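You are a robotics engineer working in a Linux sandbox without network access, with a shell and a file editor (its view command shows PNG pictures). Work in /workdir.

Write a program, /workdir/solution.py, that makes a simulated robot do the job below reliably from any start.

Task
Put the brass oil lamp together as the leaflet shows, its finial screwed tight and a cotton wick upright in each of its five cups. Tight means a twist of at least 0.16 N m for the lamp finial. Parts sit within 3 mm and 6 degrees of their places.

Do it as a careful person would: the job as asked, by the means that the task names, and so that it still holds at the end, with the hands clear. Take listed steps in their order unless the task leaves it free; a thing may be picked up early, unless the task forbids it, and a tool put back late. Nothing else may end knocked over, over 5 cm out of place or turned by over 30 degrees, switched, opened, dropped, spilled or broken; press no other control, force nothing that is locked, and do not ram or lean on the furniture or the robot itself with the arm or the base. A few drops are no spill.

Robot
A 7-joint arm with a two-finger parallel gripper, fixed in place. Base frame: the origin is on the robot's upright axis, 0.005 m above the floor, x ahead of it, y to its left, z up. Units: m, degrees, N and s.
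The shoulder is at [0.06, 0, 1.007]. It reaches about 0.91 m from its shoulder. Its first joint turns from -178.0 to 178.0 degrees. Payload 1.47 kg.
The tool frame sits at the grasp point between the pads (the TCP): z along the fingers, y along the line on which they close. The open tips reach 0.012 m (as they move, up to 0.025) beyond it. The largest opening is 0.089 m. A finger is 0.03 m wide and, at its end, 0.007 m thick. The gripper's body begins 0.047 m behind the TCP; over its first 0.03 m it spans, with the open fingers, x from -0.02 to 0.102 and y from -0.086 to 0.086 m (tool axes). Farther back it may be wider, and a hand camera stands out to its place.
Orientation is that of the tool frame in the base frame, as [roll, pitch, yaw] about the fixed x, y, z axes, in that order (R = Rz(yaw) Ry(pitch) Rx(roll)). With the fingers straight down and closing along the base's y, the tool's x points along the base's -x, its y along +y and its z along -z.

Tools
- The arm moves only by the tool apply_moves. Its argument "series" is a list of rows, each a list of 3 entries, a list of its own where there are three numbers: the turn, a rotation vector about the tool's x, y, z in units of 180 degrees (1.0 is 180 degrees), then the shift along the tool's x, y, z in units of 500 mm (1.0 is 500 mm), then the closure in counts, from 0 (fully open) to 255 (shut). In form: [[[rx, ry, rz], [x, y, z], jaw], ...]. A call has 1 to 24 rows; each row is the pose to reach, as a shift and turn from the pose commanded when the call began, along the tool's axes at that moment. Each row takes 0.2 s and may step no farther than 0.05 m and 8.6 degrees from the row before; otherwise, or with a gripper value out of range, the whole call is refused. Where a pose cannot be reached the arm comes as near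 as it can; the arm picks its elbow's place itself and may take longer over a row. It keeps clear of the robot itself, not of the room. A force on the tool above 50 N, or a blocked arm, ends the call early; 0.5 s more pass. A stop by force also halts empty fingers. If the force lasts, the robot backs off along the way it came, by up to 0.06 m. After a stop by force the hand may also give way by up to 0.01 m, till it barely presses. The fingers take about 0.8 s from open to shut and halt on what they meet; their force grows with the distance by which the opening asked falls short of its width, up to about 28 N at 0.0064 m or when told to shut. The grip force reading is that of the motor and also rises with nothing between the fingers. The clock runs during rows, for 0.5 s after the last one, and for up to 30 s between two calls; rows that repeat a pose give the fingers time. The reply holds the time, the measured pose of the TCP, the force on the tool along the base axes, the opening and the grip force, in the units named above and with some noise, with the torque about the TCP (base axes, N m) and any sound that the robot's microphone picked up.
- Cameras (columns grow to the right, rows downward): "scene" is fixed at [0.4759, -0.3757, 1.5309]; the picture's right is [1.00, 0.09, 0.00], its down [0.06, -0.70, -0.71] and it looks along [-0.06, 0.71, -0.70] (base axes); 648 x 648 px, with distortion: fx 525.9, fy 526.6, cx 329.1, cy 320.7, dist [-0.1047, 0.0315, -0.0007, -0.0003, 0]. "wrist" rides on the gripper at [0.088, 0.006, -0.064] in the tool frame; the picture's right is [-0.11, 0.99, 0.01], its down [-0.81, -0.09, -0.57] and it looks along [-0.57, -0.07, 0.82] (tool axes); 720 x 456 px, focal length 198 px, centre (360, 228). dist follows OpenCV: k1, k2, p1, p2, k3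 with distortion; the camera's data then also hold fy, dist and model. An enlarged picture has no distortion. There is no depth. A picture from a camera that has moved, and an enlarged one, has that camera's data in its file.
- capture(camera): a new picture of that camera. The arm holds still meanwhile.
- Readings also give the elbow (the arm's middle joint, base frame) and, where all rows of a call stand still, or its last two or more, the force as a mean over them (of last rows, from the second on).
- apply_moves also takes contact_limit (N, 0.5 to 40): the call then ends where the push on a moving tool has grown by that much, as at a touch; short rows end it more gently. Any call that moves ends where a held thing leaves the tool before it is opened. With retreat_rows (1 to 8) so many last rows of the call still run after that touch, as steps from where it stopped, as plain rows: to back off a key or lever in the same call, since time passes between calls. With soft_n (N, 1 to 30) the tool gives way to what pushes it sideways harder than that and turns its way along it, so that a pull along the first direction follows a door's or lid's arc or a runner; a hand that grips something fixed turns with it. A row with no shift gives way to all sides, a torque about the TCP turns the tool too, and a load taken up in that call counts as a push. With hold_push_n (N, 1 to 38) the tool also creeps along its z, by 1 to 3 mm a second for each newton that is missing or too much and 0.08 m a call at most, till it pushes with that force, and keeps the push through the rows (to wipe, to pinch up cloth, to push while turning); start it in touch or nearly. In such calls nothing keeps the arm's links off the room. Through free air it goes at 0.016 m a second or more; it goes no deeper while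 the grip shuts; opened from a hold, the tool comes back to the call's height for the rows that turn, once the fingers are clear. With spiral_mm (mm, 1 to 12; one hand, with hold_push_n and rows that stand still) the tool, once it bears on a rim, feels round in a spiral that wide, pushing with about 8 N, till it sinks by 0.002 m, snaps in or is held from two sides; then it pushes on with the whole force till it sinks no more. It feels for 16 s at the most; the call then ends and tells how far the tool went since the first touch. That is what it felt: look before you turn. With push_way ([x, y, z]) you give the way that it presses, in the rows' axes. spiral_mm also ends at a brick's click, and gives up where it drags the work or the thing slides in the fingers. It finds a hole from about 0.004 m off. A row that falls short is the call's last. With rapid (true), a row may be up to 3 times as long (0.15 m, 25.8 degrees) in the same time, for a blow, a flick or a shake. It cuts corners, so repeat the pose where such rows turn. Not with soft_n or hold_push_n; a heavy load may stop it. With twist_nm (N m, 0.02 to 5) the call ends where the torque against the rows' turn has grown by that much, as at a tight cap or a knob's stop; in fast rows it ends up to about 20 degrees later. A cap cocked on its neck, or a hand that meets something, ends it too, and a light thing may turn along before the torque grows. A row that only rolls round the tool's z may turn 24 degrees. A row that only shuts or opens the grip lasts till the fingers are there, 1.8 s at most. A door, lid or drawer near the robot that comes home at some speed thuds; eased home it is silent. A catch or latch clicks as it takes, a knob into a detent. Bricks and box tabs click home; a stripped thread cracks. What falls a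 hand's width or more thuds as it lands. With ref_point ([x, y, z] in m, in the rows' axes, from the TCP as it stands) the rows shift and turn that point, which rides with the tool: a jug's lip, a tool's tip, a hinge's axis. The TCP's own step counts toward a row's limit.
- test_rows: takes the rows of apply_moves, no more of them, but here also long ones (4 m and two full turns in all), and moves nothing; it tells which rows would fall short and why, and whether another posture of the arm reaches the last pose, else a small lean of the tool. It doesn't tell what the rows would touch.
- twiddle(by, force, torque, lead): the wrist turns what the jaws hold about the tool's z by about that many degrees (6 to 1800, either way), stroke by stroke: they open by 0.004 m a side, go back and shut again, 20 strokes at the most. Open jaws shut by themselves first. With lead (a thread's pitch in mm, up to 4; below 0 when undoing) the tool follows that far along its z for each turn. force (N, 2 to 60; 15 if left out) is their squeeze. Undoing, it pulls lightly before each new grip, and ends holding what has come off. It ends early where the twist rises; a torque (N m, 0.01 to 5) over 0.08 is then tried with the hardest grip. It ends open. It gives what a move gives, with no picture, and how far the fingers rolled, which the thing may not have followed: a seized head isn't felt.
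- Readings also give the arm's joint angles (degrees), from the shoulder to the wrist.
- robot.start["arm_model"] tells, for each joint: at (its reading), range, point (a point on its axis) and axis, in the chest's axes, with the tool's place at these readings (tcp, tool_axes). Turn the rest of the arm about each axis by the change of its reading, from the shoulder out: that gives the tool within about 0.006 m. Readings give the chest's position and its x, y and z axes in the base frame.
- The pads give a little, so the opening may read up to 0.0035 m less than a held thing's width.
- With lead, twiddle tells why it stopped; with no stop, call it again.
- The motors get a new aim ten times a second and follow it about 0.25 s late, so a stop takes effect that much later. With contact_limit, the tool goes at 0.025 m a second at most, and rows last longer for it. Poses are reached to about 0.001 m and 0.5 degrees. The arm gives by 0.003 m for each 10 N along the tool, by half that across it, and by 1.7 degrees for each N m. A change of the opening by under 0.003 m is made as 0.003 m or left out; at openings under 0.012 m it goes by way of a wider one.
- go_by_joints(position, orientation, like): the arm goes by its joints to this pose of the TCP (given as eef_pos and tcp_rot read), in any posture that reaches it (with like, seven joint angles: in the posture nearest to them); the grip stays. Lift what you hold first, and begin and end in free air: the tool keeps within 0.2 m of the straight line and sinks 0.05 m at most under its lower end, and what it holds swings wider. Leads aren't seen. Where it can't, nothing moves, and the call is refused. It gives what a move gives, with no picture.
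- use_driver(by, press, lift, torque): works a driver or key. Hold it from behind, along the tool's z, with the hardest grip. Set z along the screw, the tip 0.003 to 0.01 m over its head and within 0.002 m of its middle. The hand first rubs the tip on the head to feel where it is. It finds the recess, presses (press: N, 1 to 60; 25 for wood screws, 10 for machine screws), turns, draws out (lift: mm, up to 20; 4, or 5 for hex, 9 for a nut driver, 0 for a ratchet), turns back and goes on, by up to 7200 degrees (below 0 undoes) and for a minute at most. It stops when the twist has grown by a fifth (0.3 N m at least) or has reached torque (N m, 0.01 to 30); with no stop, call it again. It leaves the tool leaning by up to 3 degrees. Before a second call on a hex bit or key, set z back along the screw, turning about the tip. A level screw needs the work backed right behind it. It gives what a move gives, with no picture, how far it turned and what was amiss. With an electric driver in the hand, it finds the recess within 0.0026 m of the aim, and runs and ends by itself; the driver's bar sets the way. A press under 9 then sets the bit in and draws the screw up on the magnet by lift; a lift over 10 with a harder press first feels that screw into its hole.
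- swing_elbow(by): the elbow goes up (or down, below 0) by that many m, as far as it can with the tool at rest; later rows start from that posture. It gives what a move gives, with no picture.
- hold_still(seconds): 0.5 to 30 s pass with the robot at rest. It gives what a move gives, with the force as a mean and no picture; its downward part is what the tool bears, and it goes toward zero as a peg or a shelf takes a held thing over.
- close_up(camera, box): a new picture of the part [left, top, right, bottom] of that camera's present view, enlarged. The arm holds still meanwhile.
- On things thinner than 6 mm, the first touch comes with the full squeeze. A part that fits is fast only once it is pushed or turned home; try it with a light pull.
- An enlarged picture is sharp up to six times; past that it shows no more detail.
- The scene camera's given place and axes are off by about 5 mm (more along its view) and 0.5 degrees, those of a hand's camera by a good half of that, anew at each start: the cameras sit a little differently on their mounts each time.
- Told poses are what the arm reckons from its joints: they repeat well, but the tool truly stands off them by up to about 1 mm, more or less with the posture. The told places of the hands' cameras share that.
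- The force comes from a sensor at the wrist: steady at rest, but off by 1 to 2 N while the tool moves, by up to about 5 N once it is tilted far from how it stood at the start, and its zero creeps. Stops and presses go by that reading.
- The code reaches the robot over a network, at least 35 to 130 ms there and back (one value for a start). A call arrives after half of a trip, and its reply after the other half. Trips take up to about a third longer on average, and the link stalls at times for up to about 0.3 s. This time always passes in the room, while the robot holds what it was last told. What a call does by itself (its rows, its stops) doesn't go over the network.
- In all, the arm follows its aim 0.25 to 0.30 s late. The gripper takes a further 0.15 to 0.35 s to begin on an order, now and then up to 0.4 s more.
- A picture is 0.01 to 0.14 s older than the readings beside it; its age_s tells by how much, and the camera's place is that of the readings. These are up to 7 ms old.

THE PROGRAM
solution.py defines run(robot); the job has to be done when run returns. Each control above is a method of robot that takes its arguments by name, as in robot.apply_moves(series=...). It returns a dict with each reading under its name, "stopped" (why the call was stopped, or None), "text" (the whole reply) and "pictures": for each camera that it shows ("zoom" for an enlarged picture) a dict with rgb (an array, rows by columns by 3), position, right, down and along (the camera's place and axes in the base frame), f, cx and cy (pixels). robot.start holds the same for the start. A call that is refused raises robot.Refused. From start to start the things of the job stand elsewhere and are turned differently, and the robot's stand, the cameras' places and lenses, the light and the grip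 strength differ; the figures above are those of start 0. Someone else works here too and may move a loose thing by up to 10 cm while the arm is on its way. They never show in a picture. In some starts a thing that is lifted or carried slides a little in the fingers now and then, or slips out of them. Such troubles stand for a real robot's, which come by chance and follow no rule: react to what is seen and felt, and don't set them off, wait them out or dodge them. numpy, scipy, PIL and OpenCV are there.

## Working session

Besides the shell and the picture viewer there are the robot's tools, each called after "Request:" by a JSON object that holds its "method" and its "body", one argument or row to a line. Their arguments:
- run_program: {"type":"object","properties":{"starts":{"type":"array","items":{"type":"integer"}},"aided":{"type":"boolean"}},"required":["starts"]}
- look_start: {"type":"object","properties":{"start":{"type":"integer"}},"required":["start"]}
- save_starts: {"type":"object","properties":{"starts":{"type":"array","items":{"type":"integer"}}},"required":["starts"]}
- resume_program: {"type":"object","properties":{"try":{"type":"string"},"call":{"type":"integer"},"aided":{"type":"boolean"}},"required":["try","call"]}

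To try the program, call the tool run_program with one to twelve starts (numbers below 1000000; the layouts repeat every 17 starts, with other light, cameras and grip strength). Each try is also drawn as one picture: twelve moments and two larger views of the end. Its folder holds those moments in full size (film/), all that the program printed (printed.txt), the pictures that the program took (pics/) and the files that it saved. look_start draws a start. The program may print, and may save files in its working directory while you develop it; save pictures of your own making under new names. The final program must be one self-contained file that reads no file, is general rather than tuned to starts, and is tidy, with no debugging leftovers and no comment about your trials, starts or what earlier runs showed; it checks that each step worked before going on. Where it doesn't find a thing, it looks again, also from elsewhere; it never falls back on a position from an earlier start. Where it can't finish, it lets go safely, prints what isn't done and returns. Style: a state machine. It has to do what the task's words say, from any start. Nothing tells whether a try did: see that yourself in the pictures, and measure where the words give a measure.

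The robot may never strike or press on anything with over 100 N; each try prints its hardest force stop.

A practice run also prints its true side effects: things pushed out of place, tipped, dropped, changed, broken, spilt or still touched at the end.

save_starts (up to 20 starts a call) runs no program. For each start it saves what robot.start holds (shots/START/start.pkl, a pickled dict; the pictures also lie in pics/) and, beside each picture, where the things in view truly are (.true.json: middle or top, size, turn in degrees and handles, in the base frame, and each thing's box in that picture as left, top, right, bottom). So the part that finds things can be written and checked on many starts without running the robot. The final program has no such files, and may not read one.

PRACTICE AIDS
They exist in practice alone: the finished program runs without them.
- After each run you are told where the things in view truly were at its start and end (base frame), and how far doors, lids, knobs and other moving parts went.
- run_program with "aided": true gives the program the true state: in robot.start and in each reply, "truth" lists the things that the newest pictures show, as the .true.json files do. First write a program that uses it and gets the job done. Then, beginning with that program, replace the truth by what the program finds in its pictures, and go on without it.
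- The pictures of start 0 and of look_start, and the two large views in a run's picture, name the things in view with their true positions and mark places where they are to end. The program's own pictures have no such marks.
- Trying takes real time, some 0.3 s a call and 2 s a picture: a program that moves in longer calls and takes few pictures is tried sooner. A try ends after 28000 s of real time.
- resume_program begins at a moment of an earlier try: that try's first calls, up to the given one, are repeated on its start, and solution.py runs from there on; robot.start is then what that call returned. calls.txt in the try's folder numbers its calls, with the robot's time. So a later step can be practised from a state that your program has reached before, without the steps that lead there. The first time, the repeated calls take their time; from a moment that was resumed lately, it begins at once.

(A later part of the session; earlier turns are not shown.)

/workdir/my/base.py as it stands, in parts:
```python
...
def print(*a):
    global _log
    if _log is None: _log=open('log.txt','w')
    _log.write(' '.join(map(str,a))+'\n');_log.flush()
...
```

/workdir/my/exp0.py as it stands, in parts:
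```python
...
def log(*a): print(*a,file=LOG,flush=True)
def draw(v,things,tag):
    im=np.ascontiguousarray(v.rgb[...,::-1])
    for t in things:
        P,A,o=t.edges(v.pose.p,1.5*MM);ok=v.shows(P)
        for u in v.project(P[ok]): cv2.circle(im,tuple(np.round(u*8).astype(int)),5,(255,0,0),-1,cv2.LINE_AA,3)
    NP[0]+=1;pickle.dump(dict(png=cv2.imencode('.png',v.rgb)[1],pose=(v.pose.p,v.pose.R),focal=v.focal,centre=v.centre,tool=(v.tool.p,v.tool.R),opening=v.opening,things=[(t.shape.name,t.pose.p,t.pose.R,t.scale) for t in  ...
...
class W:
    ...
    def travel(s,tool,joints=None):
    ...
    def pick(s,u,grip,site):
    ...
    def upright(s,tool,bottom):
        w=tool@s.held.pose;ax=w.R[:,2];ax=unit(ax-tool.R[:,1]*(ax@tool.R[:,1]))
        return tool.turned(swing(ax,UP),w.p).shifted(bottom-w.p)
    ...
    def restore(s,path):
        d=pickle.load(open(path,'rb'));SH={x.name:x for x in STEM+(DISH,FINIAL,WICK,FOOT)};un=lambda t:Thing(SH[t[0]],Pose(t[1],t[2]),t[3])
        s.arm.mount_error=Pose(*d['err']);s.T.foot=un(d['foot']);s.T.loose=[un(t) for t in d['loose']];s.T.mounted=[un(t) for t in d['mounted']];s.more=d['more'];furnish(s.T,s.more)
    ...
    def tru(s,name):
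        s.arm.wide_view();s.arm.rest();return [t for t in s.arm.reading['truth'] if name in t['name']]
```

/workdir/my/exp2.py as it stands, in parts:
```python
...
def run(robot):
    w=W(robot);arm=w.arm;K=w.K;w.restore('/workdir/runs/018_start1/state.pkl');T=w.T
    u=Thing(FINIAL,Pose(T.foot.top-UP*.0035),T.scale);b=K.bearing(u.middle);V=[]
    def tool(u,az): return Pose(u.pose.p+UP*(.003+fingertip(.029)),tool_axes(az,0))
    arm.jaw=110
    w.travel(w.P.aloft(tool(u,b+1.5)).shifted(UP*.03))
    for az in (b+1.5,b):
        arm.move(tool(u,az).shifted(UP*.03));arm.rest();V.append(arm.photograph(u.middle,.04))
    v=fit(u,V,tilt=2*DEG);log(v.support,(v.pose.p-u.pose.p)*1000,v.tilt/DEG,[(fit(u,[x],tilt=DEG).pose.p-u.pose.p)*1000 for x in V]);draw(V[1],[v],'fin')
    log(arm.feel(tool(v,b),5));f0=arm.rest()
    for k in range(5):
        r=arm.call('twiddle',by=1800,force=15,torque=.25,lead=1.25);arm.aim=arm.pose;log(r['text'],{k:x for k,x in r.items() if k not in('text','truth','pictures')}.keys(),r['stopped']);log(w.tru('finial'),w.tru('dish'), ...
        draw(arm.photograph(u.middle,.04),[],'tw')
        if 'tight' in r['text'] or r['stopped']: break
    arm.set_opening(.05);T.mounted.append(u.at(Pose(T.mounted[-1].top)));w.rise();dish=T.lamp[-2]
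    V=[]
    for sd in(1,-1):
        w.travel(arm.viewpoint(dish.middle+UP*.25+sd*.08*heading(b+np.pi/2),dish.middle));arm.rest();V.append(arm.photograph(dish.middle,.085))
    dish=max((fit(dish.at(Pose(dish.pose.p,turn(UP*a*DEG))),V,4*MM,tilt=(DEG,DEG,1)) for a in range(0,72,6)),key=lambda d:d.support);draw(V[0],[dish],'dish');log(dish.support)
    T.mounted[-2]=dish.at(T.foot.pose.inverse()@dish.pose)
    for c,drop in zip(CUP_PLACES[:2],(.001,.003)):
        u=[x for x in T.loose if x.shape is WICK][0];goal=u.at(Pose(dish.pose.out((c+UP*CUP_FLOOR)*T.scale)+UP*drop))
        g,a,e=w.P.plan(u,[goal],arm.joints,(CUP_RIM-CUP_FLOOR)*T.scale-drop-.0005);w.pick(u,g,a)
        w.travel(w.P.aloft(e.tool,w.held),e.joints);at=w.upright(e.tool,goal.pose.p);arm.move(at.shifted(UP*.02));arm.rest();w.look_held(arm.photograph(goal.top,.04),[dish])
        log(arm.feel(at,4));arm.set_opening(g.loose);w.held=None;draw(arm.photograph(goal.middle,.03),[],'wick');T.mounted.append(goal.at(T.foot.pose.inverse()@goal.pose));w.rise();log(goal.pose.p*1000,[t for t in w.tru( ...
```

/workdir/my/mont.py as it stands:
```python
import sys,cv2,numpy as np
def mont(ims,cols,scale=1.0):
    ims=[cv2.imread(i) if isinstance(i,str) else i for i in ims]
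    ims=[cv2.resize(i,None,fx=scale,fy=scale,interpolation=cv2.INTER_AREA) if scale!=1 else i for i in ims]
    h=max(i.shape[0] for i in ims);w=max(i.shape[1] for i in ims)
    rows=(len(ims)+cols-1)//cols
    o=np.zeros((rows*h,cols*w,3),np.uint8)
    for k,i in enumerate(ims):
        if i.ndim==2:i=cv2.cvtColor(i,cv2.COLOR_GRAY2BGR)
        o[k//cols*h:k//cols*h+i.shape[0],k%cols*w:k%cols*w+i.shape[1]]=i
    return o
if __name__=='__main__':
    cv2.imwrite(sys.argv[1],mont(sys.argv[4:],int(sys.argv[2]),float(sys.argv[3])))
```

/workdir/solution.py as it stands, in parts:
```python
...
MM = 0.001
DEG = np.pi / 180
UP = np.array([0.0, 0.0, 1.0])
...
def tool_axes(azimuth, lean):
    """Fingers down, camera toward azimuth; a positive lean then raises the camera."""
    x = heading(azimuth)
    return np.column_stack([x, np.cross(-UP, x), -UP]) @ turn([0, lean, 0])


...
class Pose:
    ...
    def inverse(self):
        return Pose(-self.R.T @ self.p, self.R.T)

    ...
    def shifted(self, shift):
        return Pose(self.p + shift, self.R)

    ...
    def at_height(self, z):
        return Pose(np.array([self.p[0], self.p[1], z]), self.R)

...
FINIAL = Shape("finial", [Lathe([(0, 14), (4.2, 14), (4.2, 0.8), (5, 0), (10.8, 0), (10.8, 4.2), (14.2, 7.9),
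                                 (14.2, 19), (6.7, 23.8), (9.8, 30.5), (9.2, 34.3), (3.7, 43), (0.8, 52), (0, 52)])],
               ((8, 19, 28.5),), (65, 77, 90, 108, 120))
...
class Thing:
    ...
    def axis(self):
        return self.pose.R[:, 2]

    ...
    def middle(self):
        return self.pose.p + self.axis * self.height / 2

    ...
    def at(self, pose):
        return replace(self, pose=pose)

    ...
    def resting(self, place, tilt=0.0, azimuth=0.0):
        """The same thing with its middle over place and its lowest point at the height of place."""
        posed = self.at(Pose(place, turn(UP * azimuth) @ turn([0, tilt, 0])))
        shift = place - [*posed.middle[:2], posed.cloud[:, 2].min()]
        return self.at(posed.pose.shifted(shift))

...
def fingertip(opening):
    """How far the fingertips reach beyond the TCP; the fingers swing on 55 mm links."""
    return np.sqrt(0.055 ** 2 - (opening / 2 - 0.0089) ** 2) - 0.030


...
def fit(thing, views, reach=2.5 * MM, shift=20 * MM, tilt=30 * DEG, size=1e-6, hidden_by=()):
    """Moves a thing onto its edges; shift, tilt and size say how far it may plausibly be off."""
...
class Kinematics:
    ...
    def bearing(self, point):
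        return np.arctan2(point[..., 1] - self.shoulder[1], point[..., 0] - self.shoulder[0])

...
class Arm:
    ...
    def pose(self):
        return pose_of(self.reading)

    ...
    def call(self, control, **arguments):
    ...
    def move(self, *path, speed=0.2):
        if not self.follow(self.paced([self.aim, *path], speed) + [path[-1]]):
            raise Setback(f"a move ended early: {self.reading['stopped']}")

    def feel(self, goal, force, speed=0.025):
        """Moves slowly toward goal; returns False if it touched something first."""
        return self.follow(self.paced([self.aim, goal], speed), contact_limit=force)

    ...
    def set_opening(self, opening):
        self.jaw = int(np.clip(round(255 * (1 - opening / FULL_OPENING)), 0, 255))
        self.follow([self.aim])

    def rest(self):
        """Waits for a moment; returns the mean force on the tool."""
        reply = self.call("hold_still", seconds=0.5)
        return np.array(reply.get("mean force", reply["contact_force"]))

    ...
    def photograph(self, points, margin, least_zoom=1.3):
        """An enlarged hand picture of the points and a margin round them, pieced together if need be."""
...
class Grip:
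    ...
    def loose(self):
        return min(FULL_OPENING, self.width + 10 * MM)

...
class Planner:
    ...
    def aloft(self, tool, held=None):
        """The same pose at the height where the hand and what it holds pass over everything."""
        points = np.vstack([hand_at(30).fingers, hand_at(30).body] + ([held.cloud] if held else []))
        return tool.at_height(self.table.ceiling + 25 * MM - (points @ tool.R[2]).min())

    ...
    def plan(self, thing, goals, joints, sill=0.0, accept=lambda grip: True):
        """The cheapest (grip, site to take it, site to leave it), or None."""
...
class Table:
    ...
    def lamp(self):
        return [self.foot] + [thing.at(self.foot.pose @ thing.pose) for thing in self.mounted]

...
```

View /workdir/my/a.png

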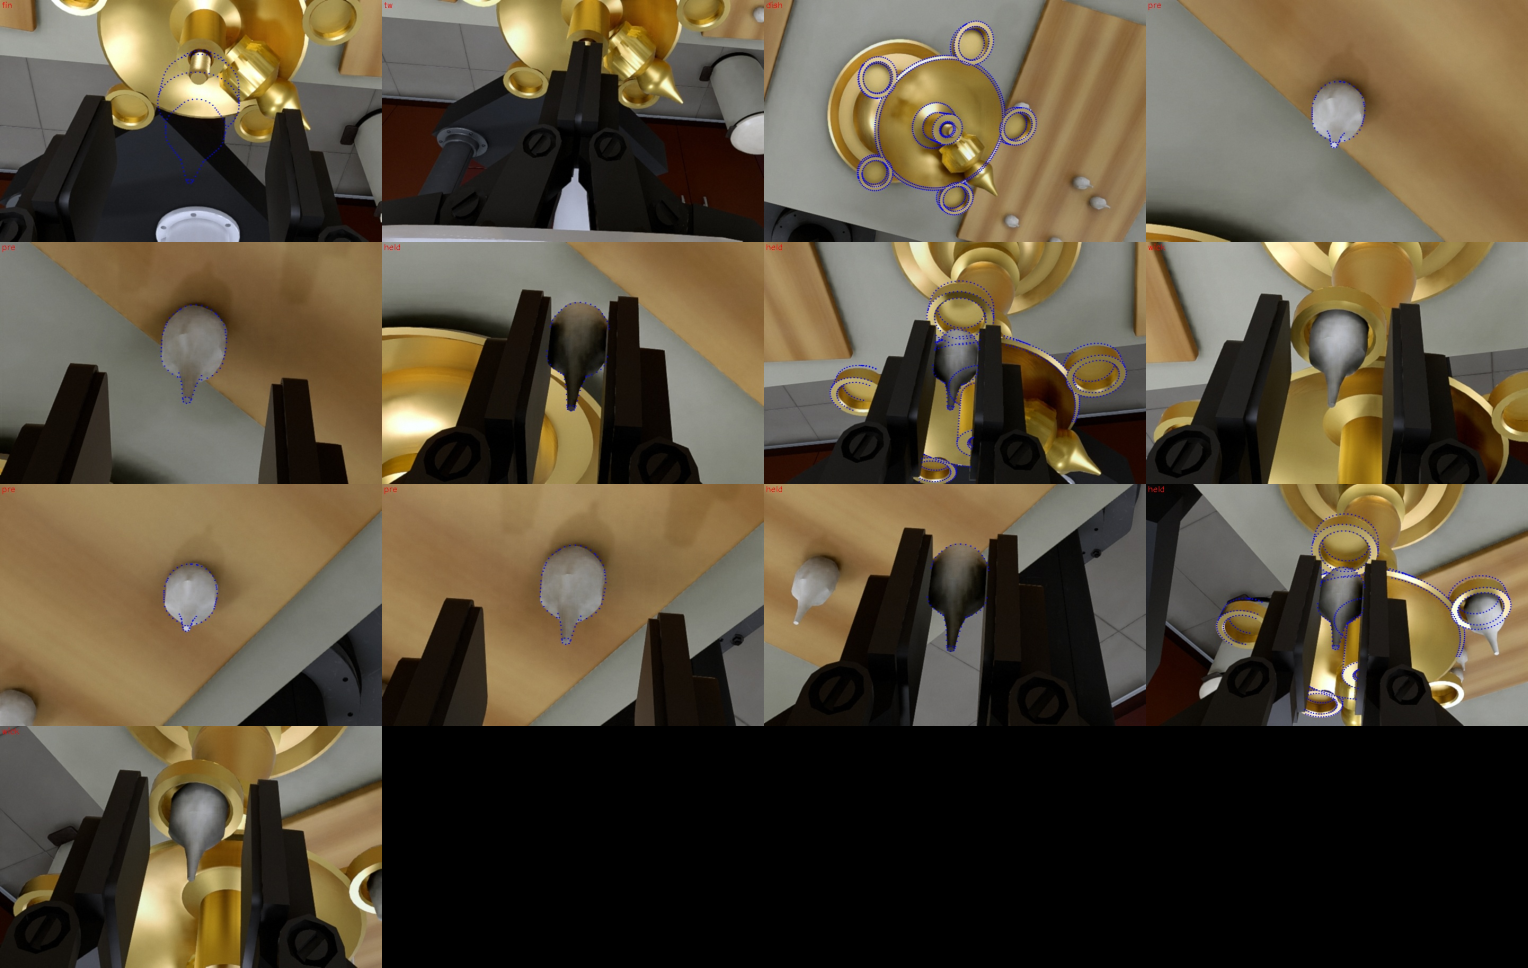

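```bash
cd /workdir && python3 - <<'E'
s=open('my/exp2.py').read()
s=s.replace("    arm.jaw=110\n","    arm.jaw=110;T.mounted.append(u.at(T.foot.pose.inverse()@u.pose));arm.call('hold_still',seconds=10);log(w.tru('finial'))\n")
s=s[:s.index("    arm.set_opening(.05);T.mounted")]
open('my/exp2.py','w').write(s)
E
cat src/*.py my/aid.py my/exp0.py my/exp2.py > solution.py
```

```text
(no output)
```

Request:
{"method": "resume_program", "body": {
  "try": "018_start1",
  "call": 284,
  "aided": true
}}

```text
start 1: the program ran to its end; ended at 381 s after 24 calls; force stops 0; side effects: samai foot is still touched; picture: runs/020_start1/film.png
truly, at the start (base frame, m): lamp foot middle [0.346, 0.354, 0.853], turned 43.0 degrees; lamp bell middle [0.157, 0.659, 0.766], turned 75.0 degrees; wide lamp collar middle [0.107, 0.401, 0.756], turned -131.0 degrees; lamp vase middle [0.23, 0.555, 0.777], turned 11.0 degrees; narrow lamp collar middle [0.154, 0.543, 0.756], turned -178.0 degrees; lamp neck middle [0.171, 0.418, 0.764], turned -47.0 degrees; lamp oil dish middle [0.605, 0.265, 0.767], turned -10.0 degrees; cotton wick middle [0.494, 0.297, 0.763], turned 100.0 degrees; cotton wick middle [0.496, 0.09, 0.763], turned 82.0 degrees; cotton wick middle [0.563, 0.128, 0.763], turned 35.0 degrees; cotton wick middle [0.444, 0.153, 0.763], turned -91.0 degrees; cotton wick middle [0.547, 0.168, 0.763], turned -95.0 degrees; lamp finial middle [0.009, 0.585, 0.763], turned 126.0 degrees; lamp stem board middle [0.158, 0.575, 0.742], turned -46.0 degrees
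truly, at the end (base frame, m): lamp foot middle [0.346, 0.355, 0.853], turned 43.0 degrees; lamp bell middle [0.347, 0.354, 0.784], turned 97.0 degrees; wide lamp collar middle [0.346, 0.355, 0.809], turned -167.0 degrees; lamp vase middle [0.346, 0.355, 0.845], turned -21.0 degrees; narrow lamp collar middle [0.346, 0.355, 0.881], turned 144.0 degrees; lamp neck middle [0.346, 0.355, 0.905], turned -127.0 degrees; lamp oil dish middle [0.343, 0.36, 0.939], turned 30.0 degrees; cotton wick middle [0.494, 0.297, 0.763], turned 100.0 degrees; cotton wick middle [0.496, 0.09, 0.763], turned 82.0 degrees; cotton wick middle [0.563, 0.128, 0.763], turned 35.0 degrees; cotton wick middle [0.444, 0.153, 0.763], turned -91.0 degrees; cotton wick middle [0.547, 0.168, 0.763], turned -95.0 degrees; lamp finial middle [0.359, 0.318, 0.947], turned -175.0 degrees; lamp wick board middle [0.561, 0.204, 0.742], turned -38.0 degrees; oil lamp leaflet middle [0.5, 0.645, 0.866], turned -45.0 degrees; lamp stem board middle [0.158, 0.575, 0.742], turned -46.0 degrees
```

```bash
cd /workdir; cat runs/020_start1/log.txt | sed 's/array//g' | grep -v '^chest\|^elbow';python3 my/mont.py my/a.png 4 0.53 runs/020_start1/d*.jpg
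```

```text
[{'name': 'lamp finial', 'centre': [0.359, 0.318, 0.947], 'size': [0.03, 0.03, 0.054], 'yaw': -175.0, 'tilt': 70, 'foot_top_z': [0.919, 0.976]}]
via [ 67.  14.  -6.  81. -33. 114.  13.]
  t 365.7 [ 51.  -4.   0. 100.   0.  84. -88.] [50.0, -4.2, 0.9, 99.8, 0.1, 84.4, -85.8]
0.11235095225003897 [0.75 0.33 0.07] 0.07481514508643773 [([0.31, 0.67, 1.04]), ([-0.53, -1.5 , -1.23])]
True
time: 377.7
eef_pos: [0.3471, 0.3549, 0.9954]
tcp_rot: [-179.9, 0.0, 50.9]
contact_force: [0.1, -0.5, 1.5]
mean force: [0.07, -0.4, 1.32]
moment: [0.02, -0.12, 0.0]
opening: 0.0
grip_force: 21.1
joint angles: [45.2, -3.5, 5.6, 116.2, 0.5, 67.3, -0.3]
fingers rolled: 0.0
strokes: 0
stopped: the jaws are shut, and hold nothing dict_keys(['stopped', 'time', 'eef_pos', 'tcp_rot', 'contact_force', 'mean force', 'moment', 'opening', 'grip_force', 'joint angles', 'elbow', 'chest position', 'chest axes', 'fingers rolled', 'strokes']) the jaws are shut, and hold nothing
[{'name': 'lamp finial', 'centre': [0.359, 0.318, 0.947], 'size': [0.03, 0.03, 0.054], 'yaw': -175.0, 'tilt': 70, 'foot_top_z': [0.919, 0.976]}] [{'name': 'lamp oil dish', 'centre': [0.343, 0.36, 0.939], 'size': [0.138, 0.133, 0.037], 'yaw': 30.0, 'tilt': 0, 'foot_top_z': [0.92, 0.957]}] [{'name': 'lamp foot', 'centre': [0.346, 0.355, 0.853], 'size': [0.177, 0.177, 0.235], 'yaw': 43.0, 'tilt': 0, 'foot_top_z': [0.736, 0.97]}]
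```

```bash
cd /workdir && cp my/exp2.py my/exp3.py; cat > my/exp2.py <<'E'
LAY=1
def run(robot):
    print([t for t in robot.start['truth'] if 'finial' in t['name']])
    for k in range(12):
        r=robot.hold_still(seconds=.5);print(r['time'],[(t['centre'],t['tilt']) for t in r['truth'] if 'finial' in t['name']],r['text'].split('\n')[-1][:40])
E
cat src/*.py my/aid.py my/exp0.py my/exp2.py > solution.py
```

```text
(no output)
```

Request:
{"method": "resume_program", "body": {
  "try": "018_start1",
  "call": 284,
  "aided": true
}}

```text
start 1: the program ran to its end; ended at 359 s after 12 calls; force stops 0; side effects: none; picture: runs/021_start1/film.png
truly, at the start (base frame, m): lamp foot middle [0.346, 0.354, 0.853], turned 43.0 degrees; lamp bell middle [0.157, 0.659, 0.766], turned 75.0 degrees; wide lamp collar middle [0.107, 0.401, 0.756], turned -131.0 degrees; lamp vase middle [0.23, 0.555, 0.777], turned 11.0 degrees; narrow lamp collar middle [0.154, 0.543, 0.756], turned -178.0 degrees; lamp neck middle [0.171, 0.418, 0.764], turned -47.0 degrees; lamp oil dish middle [0.605, 0.265, 0.767], turned -10.0 degrees; cotton wick middle [0.494, 0.297, 0.763], turned 100.0 degrees; cotton wick middle [0.496, 0.09, 0.763], turned 82.0 degrees; cotton wick middle [0.563, 0.128, 0.763], turned 35.0 degrees; cotton wick middle [0.444, 0.153, 0.763], turned -91.0 degrees; cotton wick middle [0.547, 0.168, 0.763], turned -95.0 degrees; lamp finial middle [0.009, 0.585, 0.763], turned 126.0 degrees; lamp stem board middle [0.158, 0.575, 0.742], turned -46.0 degrees
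truly, at the end (base frame, m): lamp foot middle [0.346, 0.355, 0.853], turned 43.0 degrees; lamp bell middle [0.347, 0.354, 0.784], turned 97.0 degrees; wide lamp collar middle [0.346, 0.355, 0.809], turned -167.0 degrees; lamp vase middle [0.346, 0.355, 0.845], turned -21.0 degrees; narrow lamp collar middle [0.346, 0.355, 0.881], turned 144.0 degrees; lamp neck middle [0.346, 0.355, 0.905], turned -127.0 degrees; lamp oil dish middle [0.343, 0.36, 0.939], turned 30.0 degrees; cotton wick middle [0.494, 0.297, 0.763], turned 100.0 degrees; cotton wick middle [0.496, 0.09, 0.763], turned 82.0 degrees; cotton wick middle [0.563, 0.128, 0.763], turned 35.0 degrees; cotton wick middle [0.444, 0.153, 0.763], turned -91.0 degrees; cotton wick middle [0.547, 0.168, 0.763], turned -95.0 degrees; lamp finial middle [0.359, 0.318, 0.947], turned -175.0 degrees; oil lamp leaflet middle [0.5, 0.645, 0.866], turned -45.0 degrees; lamp stem board middle [0.158, 0.575, 0.742], turned -46.0 degrees; lamp wick board middle [0.561, 0.204, 0.742], turned -38.0 degrees
[{'name': 'lamp finial', 'centre': [0.359, 0.318, 0.947], 'size': [0.03, 0.03, 0.054], 'yaw': -175.0, 'tilt': 70, 'foot_top_z': [0.919, 0.976]}]
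347.0 [([0.359, 0.318, 0.947], 70)] chest axes: [[1.0, 0.0, 0.0], [0.0, 1.0,
348.1 [([0.359, 0.318, 0.947], 70)] chest axes: [[1.0, 0.0, 0.0], [0.0, 1.0,
349.1 [([0.359, 0.318, 0.947], 70)] chest axes: [[1.0, 0.0, 0.0], [0.0, 1.0,
350.1 [([0.359, 0.318, 0.947], 70)] chest axes: [[1.0, 0.0, 0.0], [0.0, 1.0,
351.2 [([0.359, 0.318, 0.947], 70)] chest axes: [[1.0, 0.0, 0.0], [0.0, 1.0,
352.3 [([0.359, 0.318, 0.947], 70)] chest axes: [[1.0, 0.0, 0.0], [0.0, 1.0,
353.3 [([0.359, 0.318, 0.947], 70)] chest axes: [[1.0, 0.0, 0.0], [0.0, 1.0,
354.4 [([0.359, 0.318, 0.947], 70)] chest axes: [[1.0, 0.0, 0.0], [0.0, 1.0,
355.4 [([0.359, 0.318, 0.947], 70)] chest axes: [[1.0, 0.0, 0.0], [0.0, 1.0,
356.5 [([0.359, 0.318, 0.947], 70)] chest axes: [[1.0, 0.0, 0.0], [0.0, 1.0,
357.5 [([0.359, 0.318, 0.947], 70)] chest axes: [[1.0, 0.0, 0.0], [0.0, 1.0,
358.6 [([0.359, 0.318, 0.947], 70)] chest axes: [[1.0, 0.0, 0.0], [0.0, 1.0,
```

```bash
cd /workdir && cat > my/exp2.py <<'E'
LAY=1
def run(robot):
    w=W(robot);arm=w.arm;K=w.K;w.restore('/workdir/runs/015_start1/state.pkl');T=w.T
    u=[x for x in T.loose if x.shape is FINIAL][0];goal=u.at(Pose(T.lamp[-1].top))
    for k in range(3):
        g,a,b=w.P.plan(u,[goal],arm.joints,-.02)
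        try: w.pick(u,g,a);break
        except Setback as e:
            log(e);w.held=None;arm.set_opening(.08);arm.rest();V=[arm.photograph(u.middle,.05)]
            u=max((fit(fit(u.resting(np.r_[u.middle[:2],.748],t*DEG,np.arctan2(u.axis[1],u.axis[0])+d*DEG),V,6*MM,shift=.005),V) for t in(90,108) for d in(-30,-15,0,15,30)),key=lambda u:u.support);log('again',u.support,u.tilt/DEG);T.loose.append(u)
    w.travel(w.P.aloft(b.tool,w.held),b.joints);f=T.foot;at=w.upright(b.tool,f.top+[0,.0007,0])
    arm.move(at.shifted(UP*.004));f0=arm.rest()
    ok=arm.feel(arm.aim.at_height(at.p[2]-.012),4,.005);F=arm.rest()-f0;log(ok,(at.p[2]-arm.pose.p[2])*1000,F,arm.reading['moment'])
    arm.set_opening(g.loose);w.held=None
    u=Thing(FINIAL,Pose(T.foot.top-UP*.0035),T.scale);b=K.bearing(u.middle);V=[];T.mounted.append(u.at(T.foot.pose.inverse()@u.pose))
    def tool(u,az): return Pose(u.pose.p+UP*(.003+fingertip(.029)),tool_axes(az,0))
    arm.jaw=110
    w.travel(w.P.aloft(tool(u,b+1.5)))
    for az in (b+1.5,b):
        arm.move(tool(u,az).shifted(UP*.04));arm.rest();V.append(arm.photograph(u.middle,.04))
    v=fit(u,V,tilt=2*DEG);log(v.support,(v.pose.p-u.pose.p)*1000,v.tilt/DEG,[(fit(u,[x],tilt=DEG).pose.p-u.pose.p)*1000 for x in V]);draw(V[1],[v],'fin')
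    log(arm.feel(tool(v,b),5));f0=arm.rest()
    for k in range(5):
        r=arm.call('twiddle',by=1800,force=15,torque=.25,lead=1.25);arm.aim=arm.pose;log(r['text']);log(w.tru('finial'),w.tru('dish'),w.tru('foot'))
        draw(arm.photograph(u.middle,.04),[],'tw')
        if 'tight' in r['text'] or r['stopped']: break
E
cat src/*.py my/aid.py my/exp0.py my/exp2.py > solution.py
```

```text
(no output)
```

Request:
{"method": "resume_program", "body": {
  "try": "015_start1",
  "call": 218,
  "aided": true
}}

```text
start 1: the program ran to its end; ended at 510 s after 59 calls; force stops 0; side effects: the hand isn't clear of samai finial; picture: runs/022_start1/film.png
truly, at the start (base frame, m): lamp foot middle [0.346, 0.354, 0.853], turned 43.0 degrees; lamp bell middle [0.157, 0.659, 0.766], turned 75.0 degrees; wide lamp collar middle [0.107, 0.401, 0.756], turned -131.0 degrees; lamp vase middle [0.23, 0.555, 0.777], turned 11.0 degrees; narrow lamp collar middle [0.154, 0.543, 0.756], turned -178.0 degrees; lamp neck middle [0.171, 0.418, 0.764], turned -47.0 degrees; lamp oil dish middle [0.605, 0.265, 0.767], turned -10.0 degrees; cotton wick middle [0.494, 0.297, 0.763], turned 100.0 degrees; cotton wick middle [0.496, 0.09, 0.763], turned 82.0 degrees; cotton wick middle [0.563, 0.128, 0.763], turned 35.0 degrees; cotton wick middle [0.444, 0.153, 0.763], turned -91.0 degrees; cotton wick middle [0.547, 0.168, 0.763], turned -95.0 degrees; lamp finial middle [0.009, 0.585, 0.763], turned 126.0 degrees; lamp stem board middle [0.158, 0.575, 0.742], turned -46.0 degrees
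truly, at the end (base frame, m): lamp foot middle [0.346, 0.355, 0.853], turned 43.0 degrees; lamp bell middle [0.347, 0.354, 0.784], turned 97.0 degrees; wide lamp collar middle [0.347, 0.355, 0.809], turned -167.0 degrees; lamp vase middle [0.346, 0.355, 0.845], turned -21.0 degrees; narrow lamp collar middle [0.346, 0.355, 0.881], turned 144.0 degrees; lamp neck middle [0.346, 0.354, 0.904], turned -127.0 degrees; lamp oil dish middle [0.344, 0.36, 0.938], turned 30.0 degrees; cotton wick middle [0.494, 0.297, 0.763], turned 100.0 degrees; cotton wick middle [0.496, 0.09, 0.763], turned 82.0 degrees; cotton wick middle [0.563, 0.128, 0.763], turned 35.0 degrees; cotton wick middle [0.444, 0.153, 0.763], turned -91.0 degrees; cotton wick middle [0.547, 0.168, 0.763], turned -95.0 degrees; lamp finial middle [0.346, 0.355, 0.984], turned -173.0 degrees; lamp wick board middle [0.561, 0.204, 0.742], turned -38.0 degrees; oil lamp leaflet middle [0.5, 0.645, 0.866], turned -45.0 degrees; lamp stem board middle [0.158, 0.575, 0.742], turned -46.0 degrees
```

```bash
cd /workdir; cat runs/022_start1/log.txt | sed 's/array//g' | grep -v '^chest\|^elbow';python3 my/mont.py my/a.png 4 0.53 runs/022_start1/d*.jpg
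```

```text
PICK finial lean 80.0 [-23.7   -0.    19.11] 1.4431161099203447 0.40824131416418896
  t 272.2 [ 97.  34.   0.  56.  -5.  99. -30.] [96.3, 33.9, 1.6, 56.1, -6.0, 98.8, -28.1]
 seen 0.7783179492604683 [1.7  2.23 1.22] 1.0034846227958518 90.18512662684414 (([ 0.07, -0.58, -0.34]), 90)
 down True [-0.2, -0.3, 0.0] [ 0.34 -0.26 -0.34]
 shut 0.0293 0.029374999999737243 27.6 [-0.2, -0.3, 0.0]
 weight [ 0.01 -0.02 -1.42] 0.0293
 held 0.66 [0.52 0.29 0.02] y 0.0 lean 80.1 -0.2 (([ 0.82, -1.07, -0.2 ]), 90)
via [ 92.  18.   1.  97.  39.  13. -31.]
  t 294.2 [ 87.   8.   0. 140.  83. -74. -34.] [86.9, 8.2, 0.6, 140.3, 82.9, -74.2, -31.8]
False 2.9673704695354353 [-0.19  0.09  0.94] [0.01, 0.07, -0.09]
via [ 68.  -1.   1. 122.  43.   3. -63.]
  t 307.0 [ 51.  -5.   0. 105.   0.  79. -88.] [49.8, -4.7, 1.1, 105.2, 0.2, 79.6, -86.3]
0.6926942760422377 [-0.31  1.41 -0.52] 0.4742785245320727 [([-0.8 ,  1.64,  0.52]), ([0.65, 2.03, 0.98])]
True
time: 380.3
eef_pos: [0.3461, 0.355, 0.9889]
tcp_rot: [179.9, 0.4, -99.8]
contact_force: [-0.6, -0.2, -0.1]
mean force: [-0.48, -0.19, -0.09]
moment: [0.03, -0.09, 0.0]
opening: 0.0445
grip_force: 0.1
joint angles: [25.0, -4.0, 25.3, 117.3, 2.1, 66.0, 149.2]
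fingers rolled: 1050.0
strokes: 7
[{'name': 'lamp finial', 'centre': [0.346, 0.355, 0.989], 'size': [0.03, 0.03, 0.054], 'yaw': -128.0, 'tilt': 0, 'foot_top_z': [0.962, 1.016]}] [{'name': 'lamp oil dish', 'centre': [0.344, 0.36, 0.939], 'size': [0.138, 0.133, 0.037], 'yaw': 30.0, 'tilt': 0, 'foot_top_z': [0.92, 0.957]}] [{'name': 'lamp foot', 'centre': [0.346, 0.355, 0.853], 'size': [0.177, 0.177, 0.235], 'yaw': 43.0, 'tilt': 0, 'foot_top_z': [0.736, 0.97]}]
time: 445.3
eef_pos: [0.3459, 0.3551, 0.9862]
tcp_rot: [-179.6, -0.1, -100.4]
contact_force: [-0.4, -0.3, 0.1]
mean force: [-0.59, -0.2, 0.03]
moment: [0.04, -0.05, 0.0]
opening: 0.0445
grip_force: 0.1
joint angles: [21.0, -3.8, 29.6, 117.5, 1.6, 65.8, 150.2]
fingers rolled: 900.0
strokes: 6
[{'name': 'lamp finial', 'centre': [0.346, 0.355, 0.986], 'size': [0.03, 0.03, 0.054], 'yaw': 50.0, 'tilt': 0, 'foot_top_z': [0.959, 1.013]}] [{'name': 'lamp oil dish', 'centre': [0.344, 0.36, 0.939], 'size': [0.138, 0.133, 0.037], 'yaw': 30.0, 'tilt': 0, 'foot_top_z': [0.92, 0.957]}] [{'name': 'lamp foot', 'centre': [0.346, 0.355, 0.853], 'size': [0.177, 0.177, 0.235], 'yaw': 43.0, 'tilt': 0, 'foot_top_z': [0.736, 0.97]}]
time: 506.1
eef_pos: [0.3461, 0.3549, 0.9837]
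tcp_rot: [179.5, -0.2, 98.8]
contact_force: [-0.2, -0.1, -0.1]
mean force: [-0.23, 0.1, -0.1]
moment: [0.01, -0.03, 0.0]
opening: 0.0441
grip_force: 0.1
joint angles: [27.2, -3.9, 23.4, 118.3, 1.6, 64.8, -48.9]
fingers rolled: 567.0
strokes: 6
stopped: the twist at the wrist rose to the torque asked for
[{'name': 'lamp finial', 'centre': [0.346, 0.355, 0.984], 'size': [0.03, 0.03, 0.054], 'yaw': -173.0, 'tilt': 0, 'foot_top_z': [0.957, 1.01]}] [{'name': 'lamp oil dish', 'centre': [0.344, 0.36, 0.938], 'size': [0.138, 0.133, 0.037], 'yaw': 30.0, 'tilt': 0, 'foot_top_z': [0.92, 0.957]}] [{'name': 'lamp foot', 'centre': [0.346, 0.355, 0.853], 'size': [0.177, 0.177, 0.235], 'yaw': 43.0, 'tilt': 0, 'foot_top_z': [0.736, 0.97]}]
```

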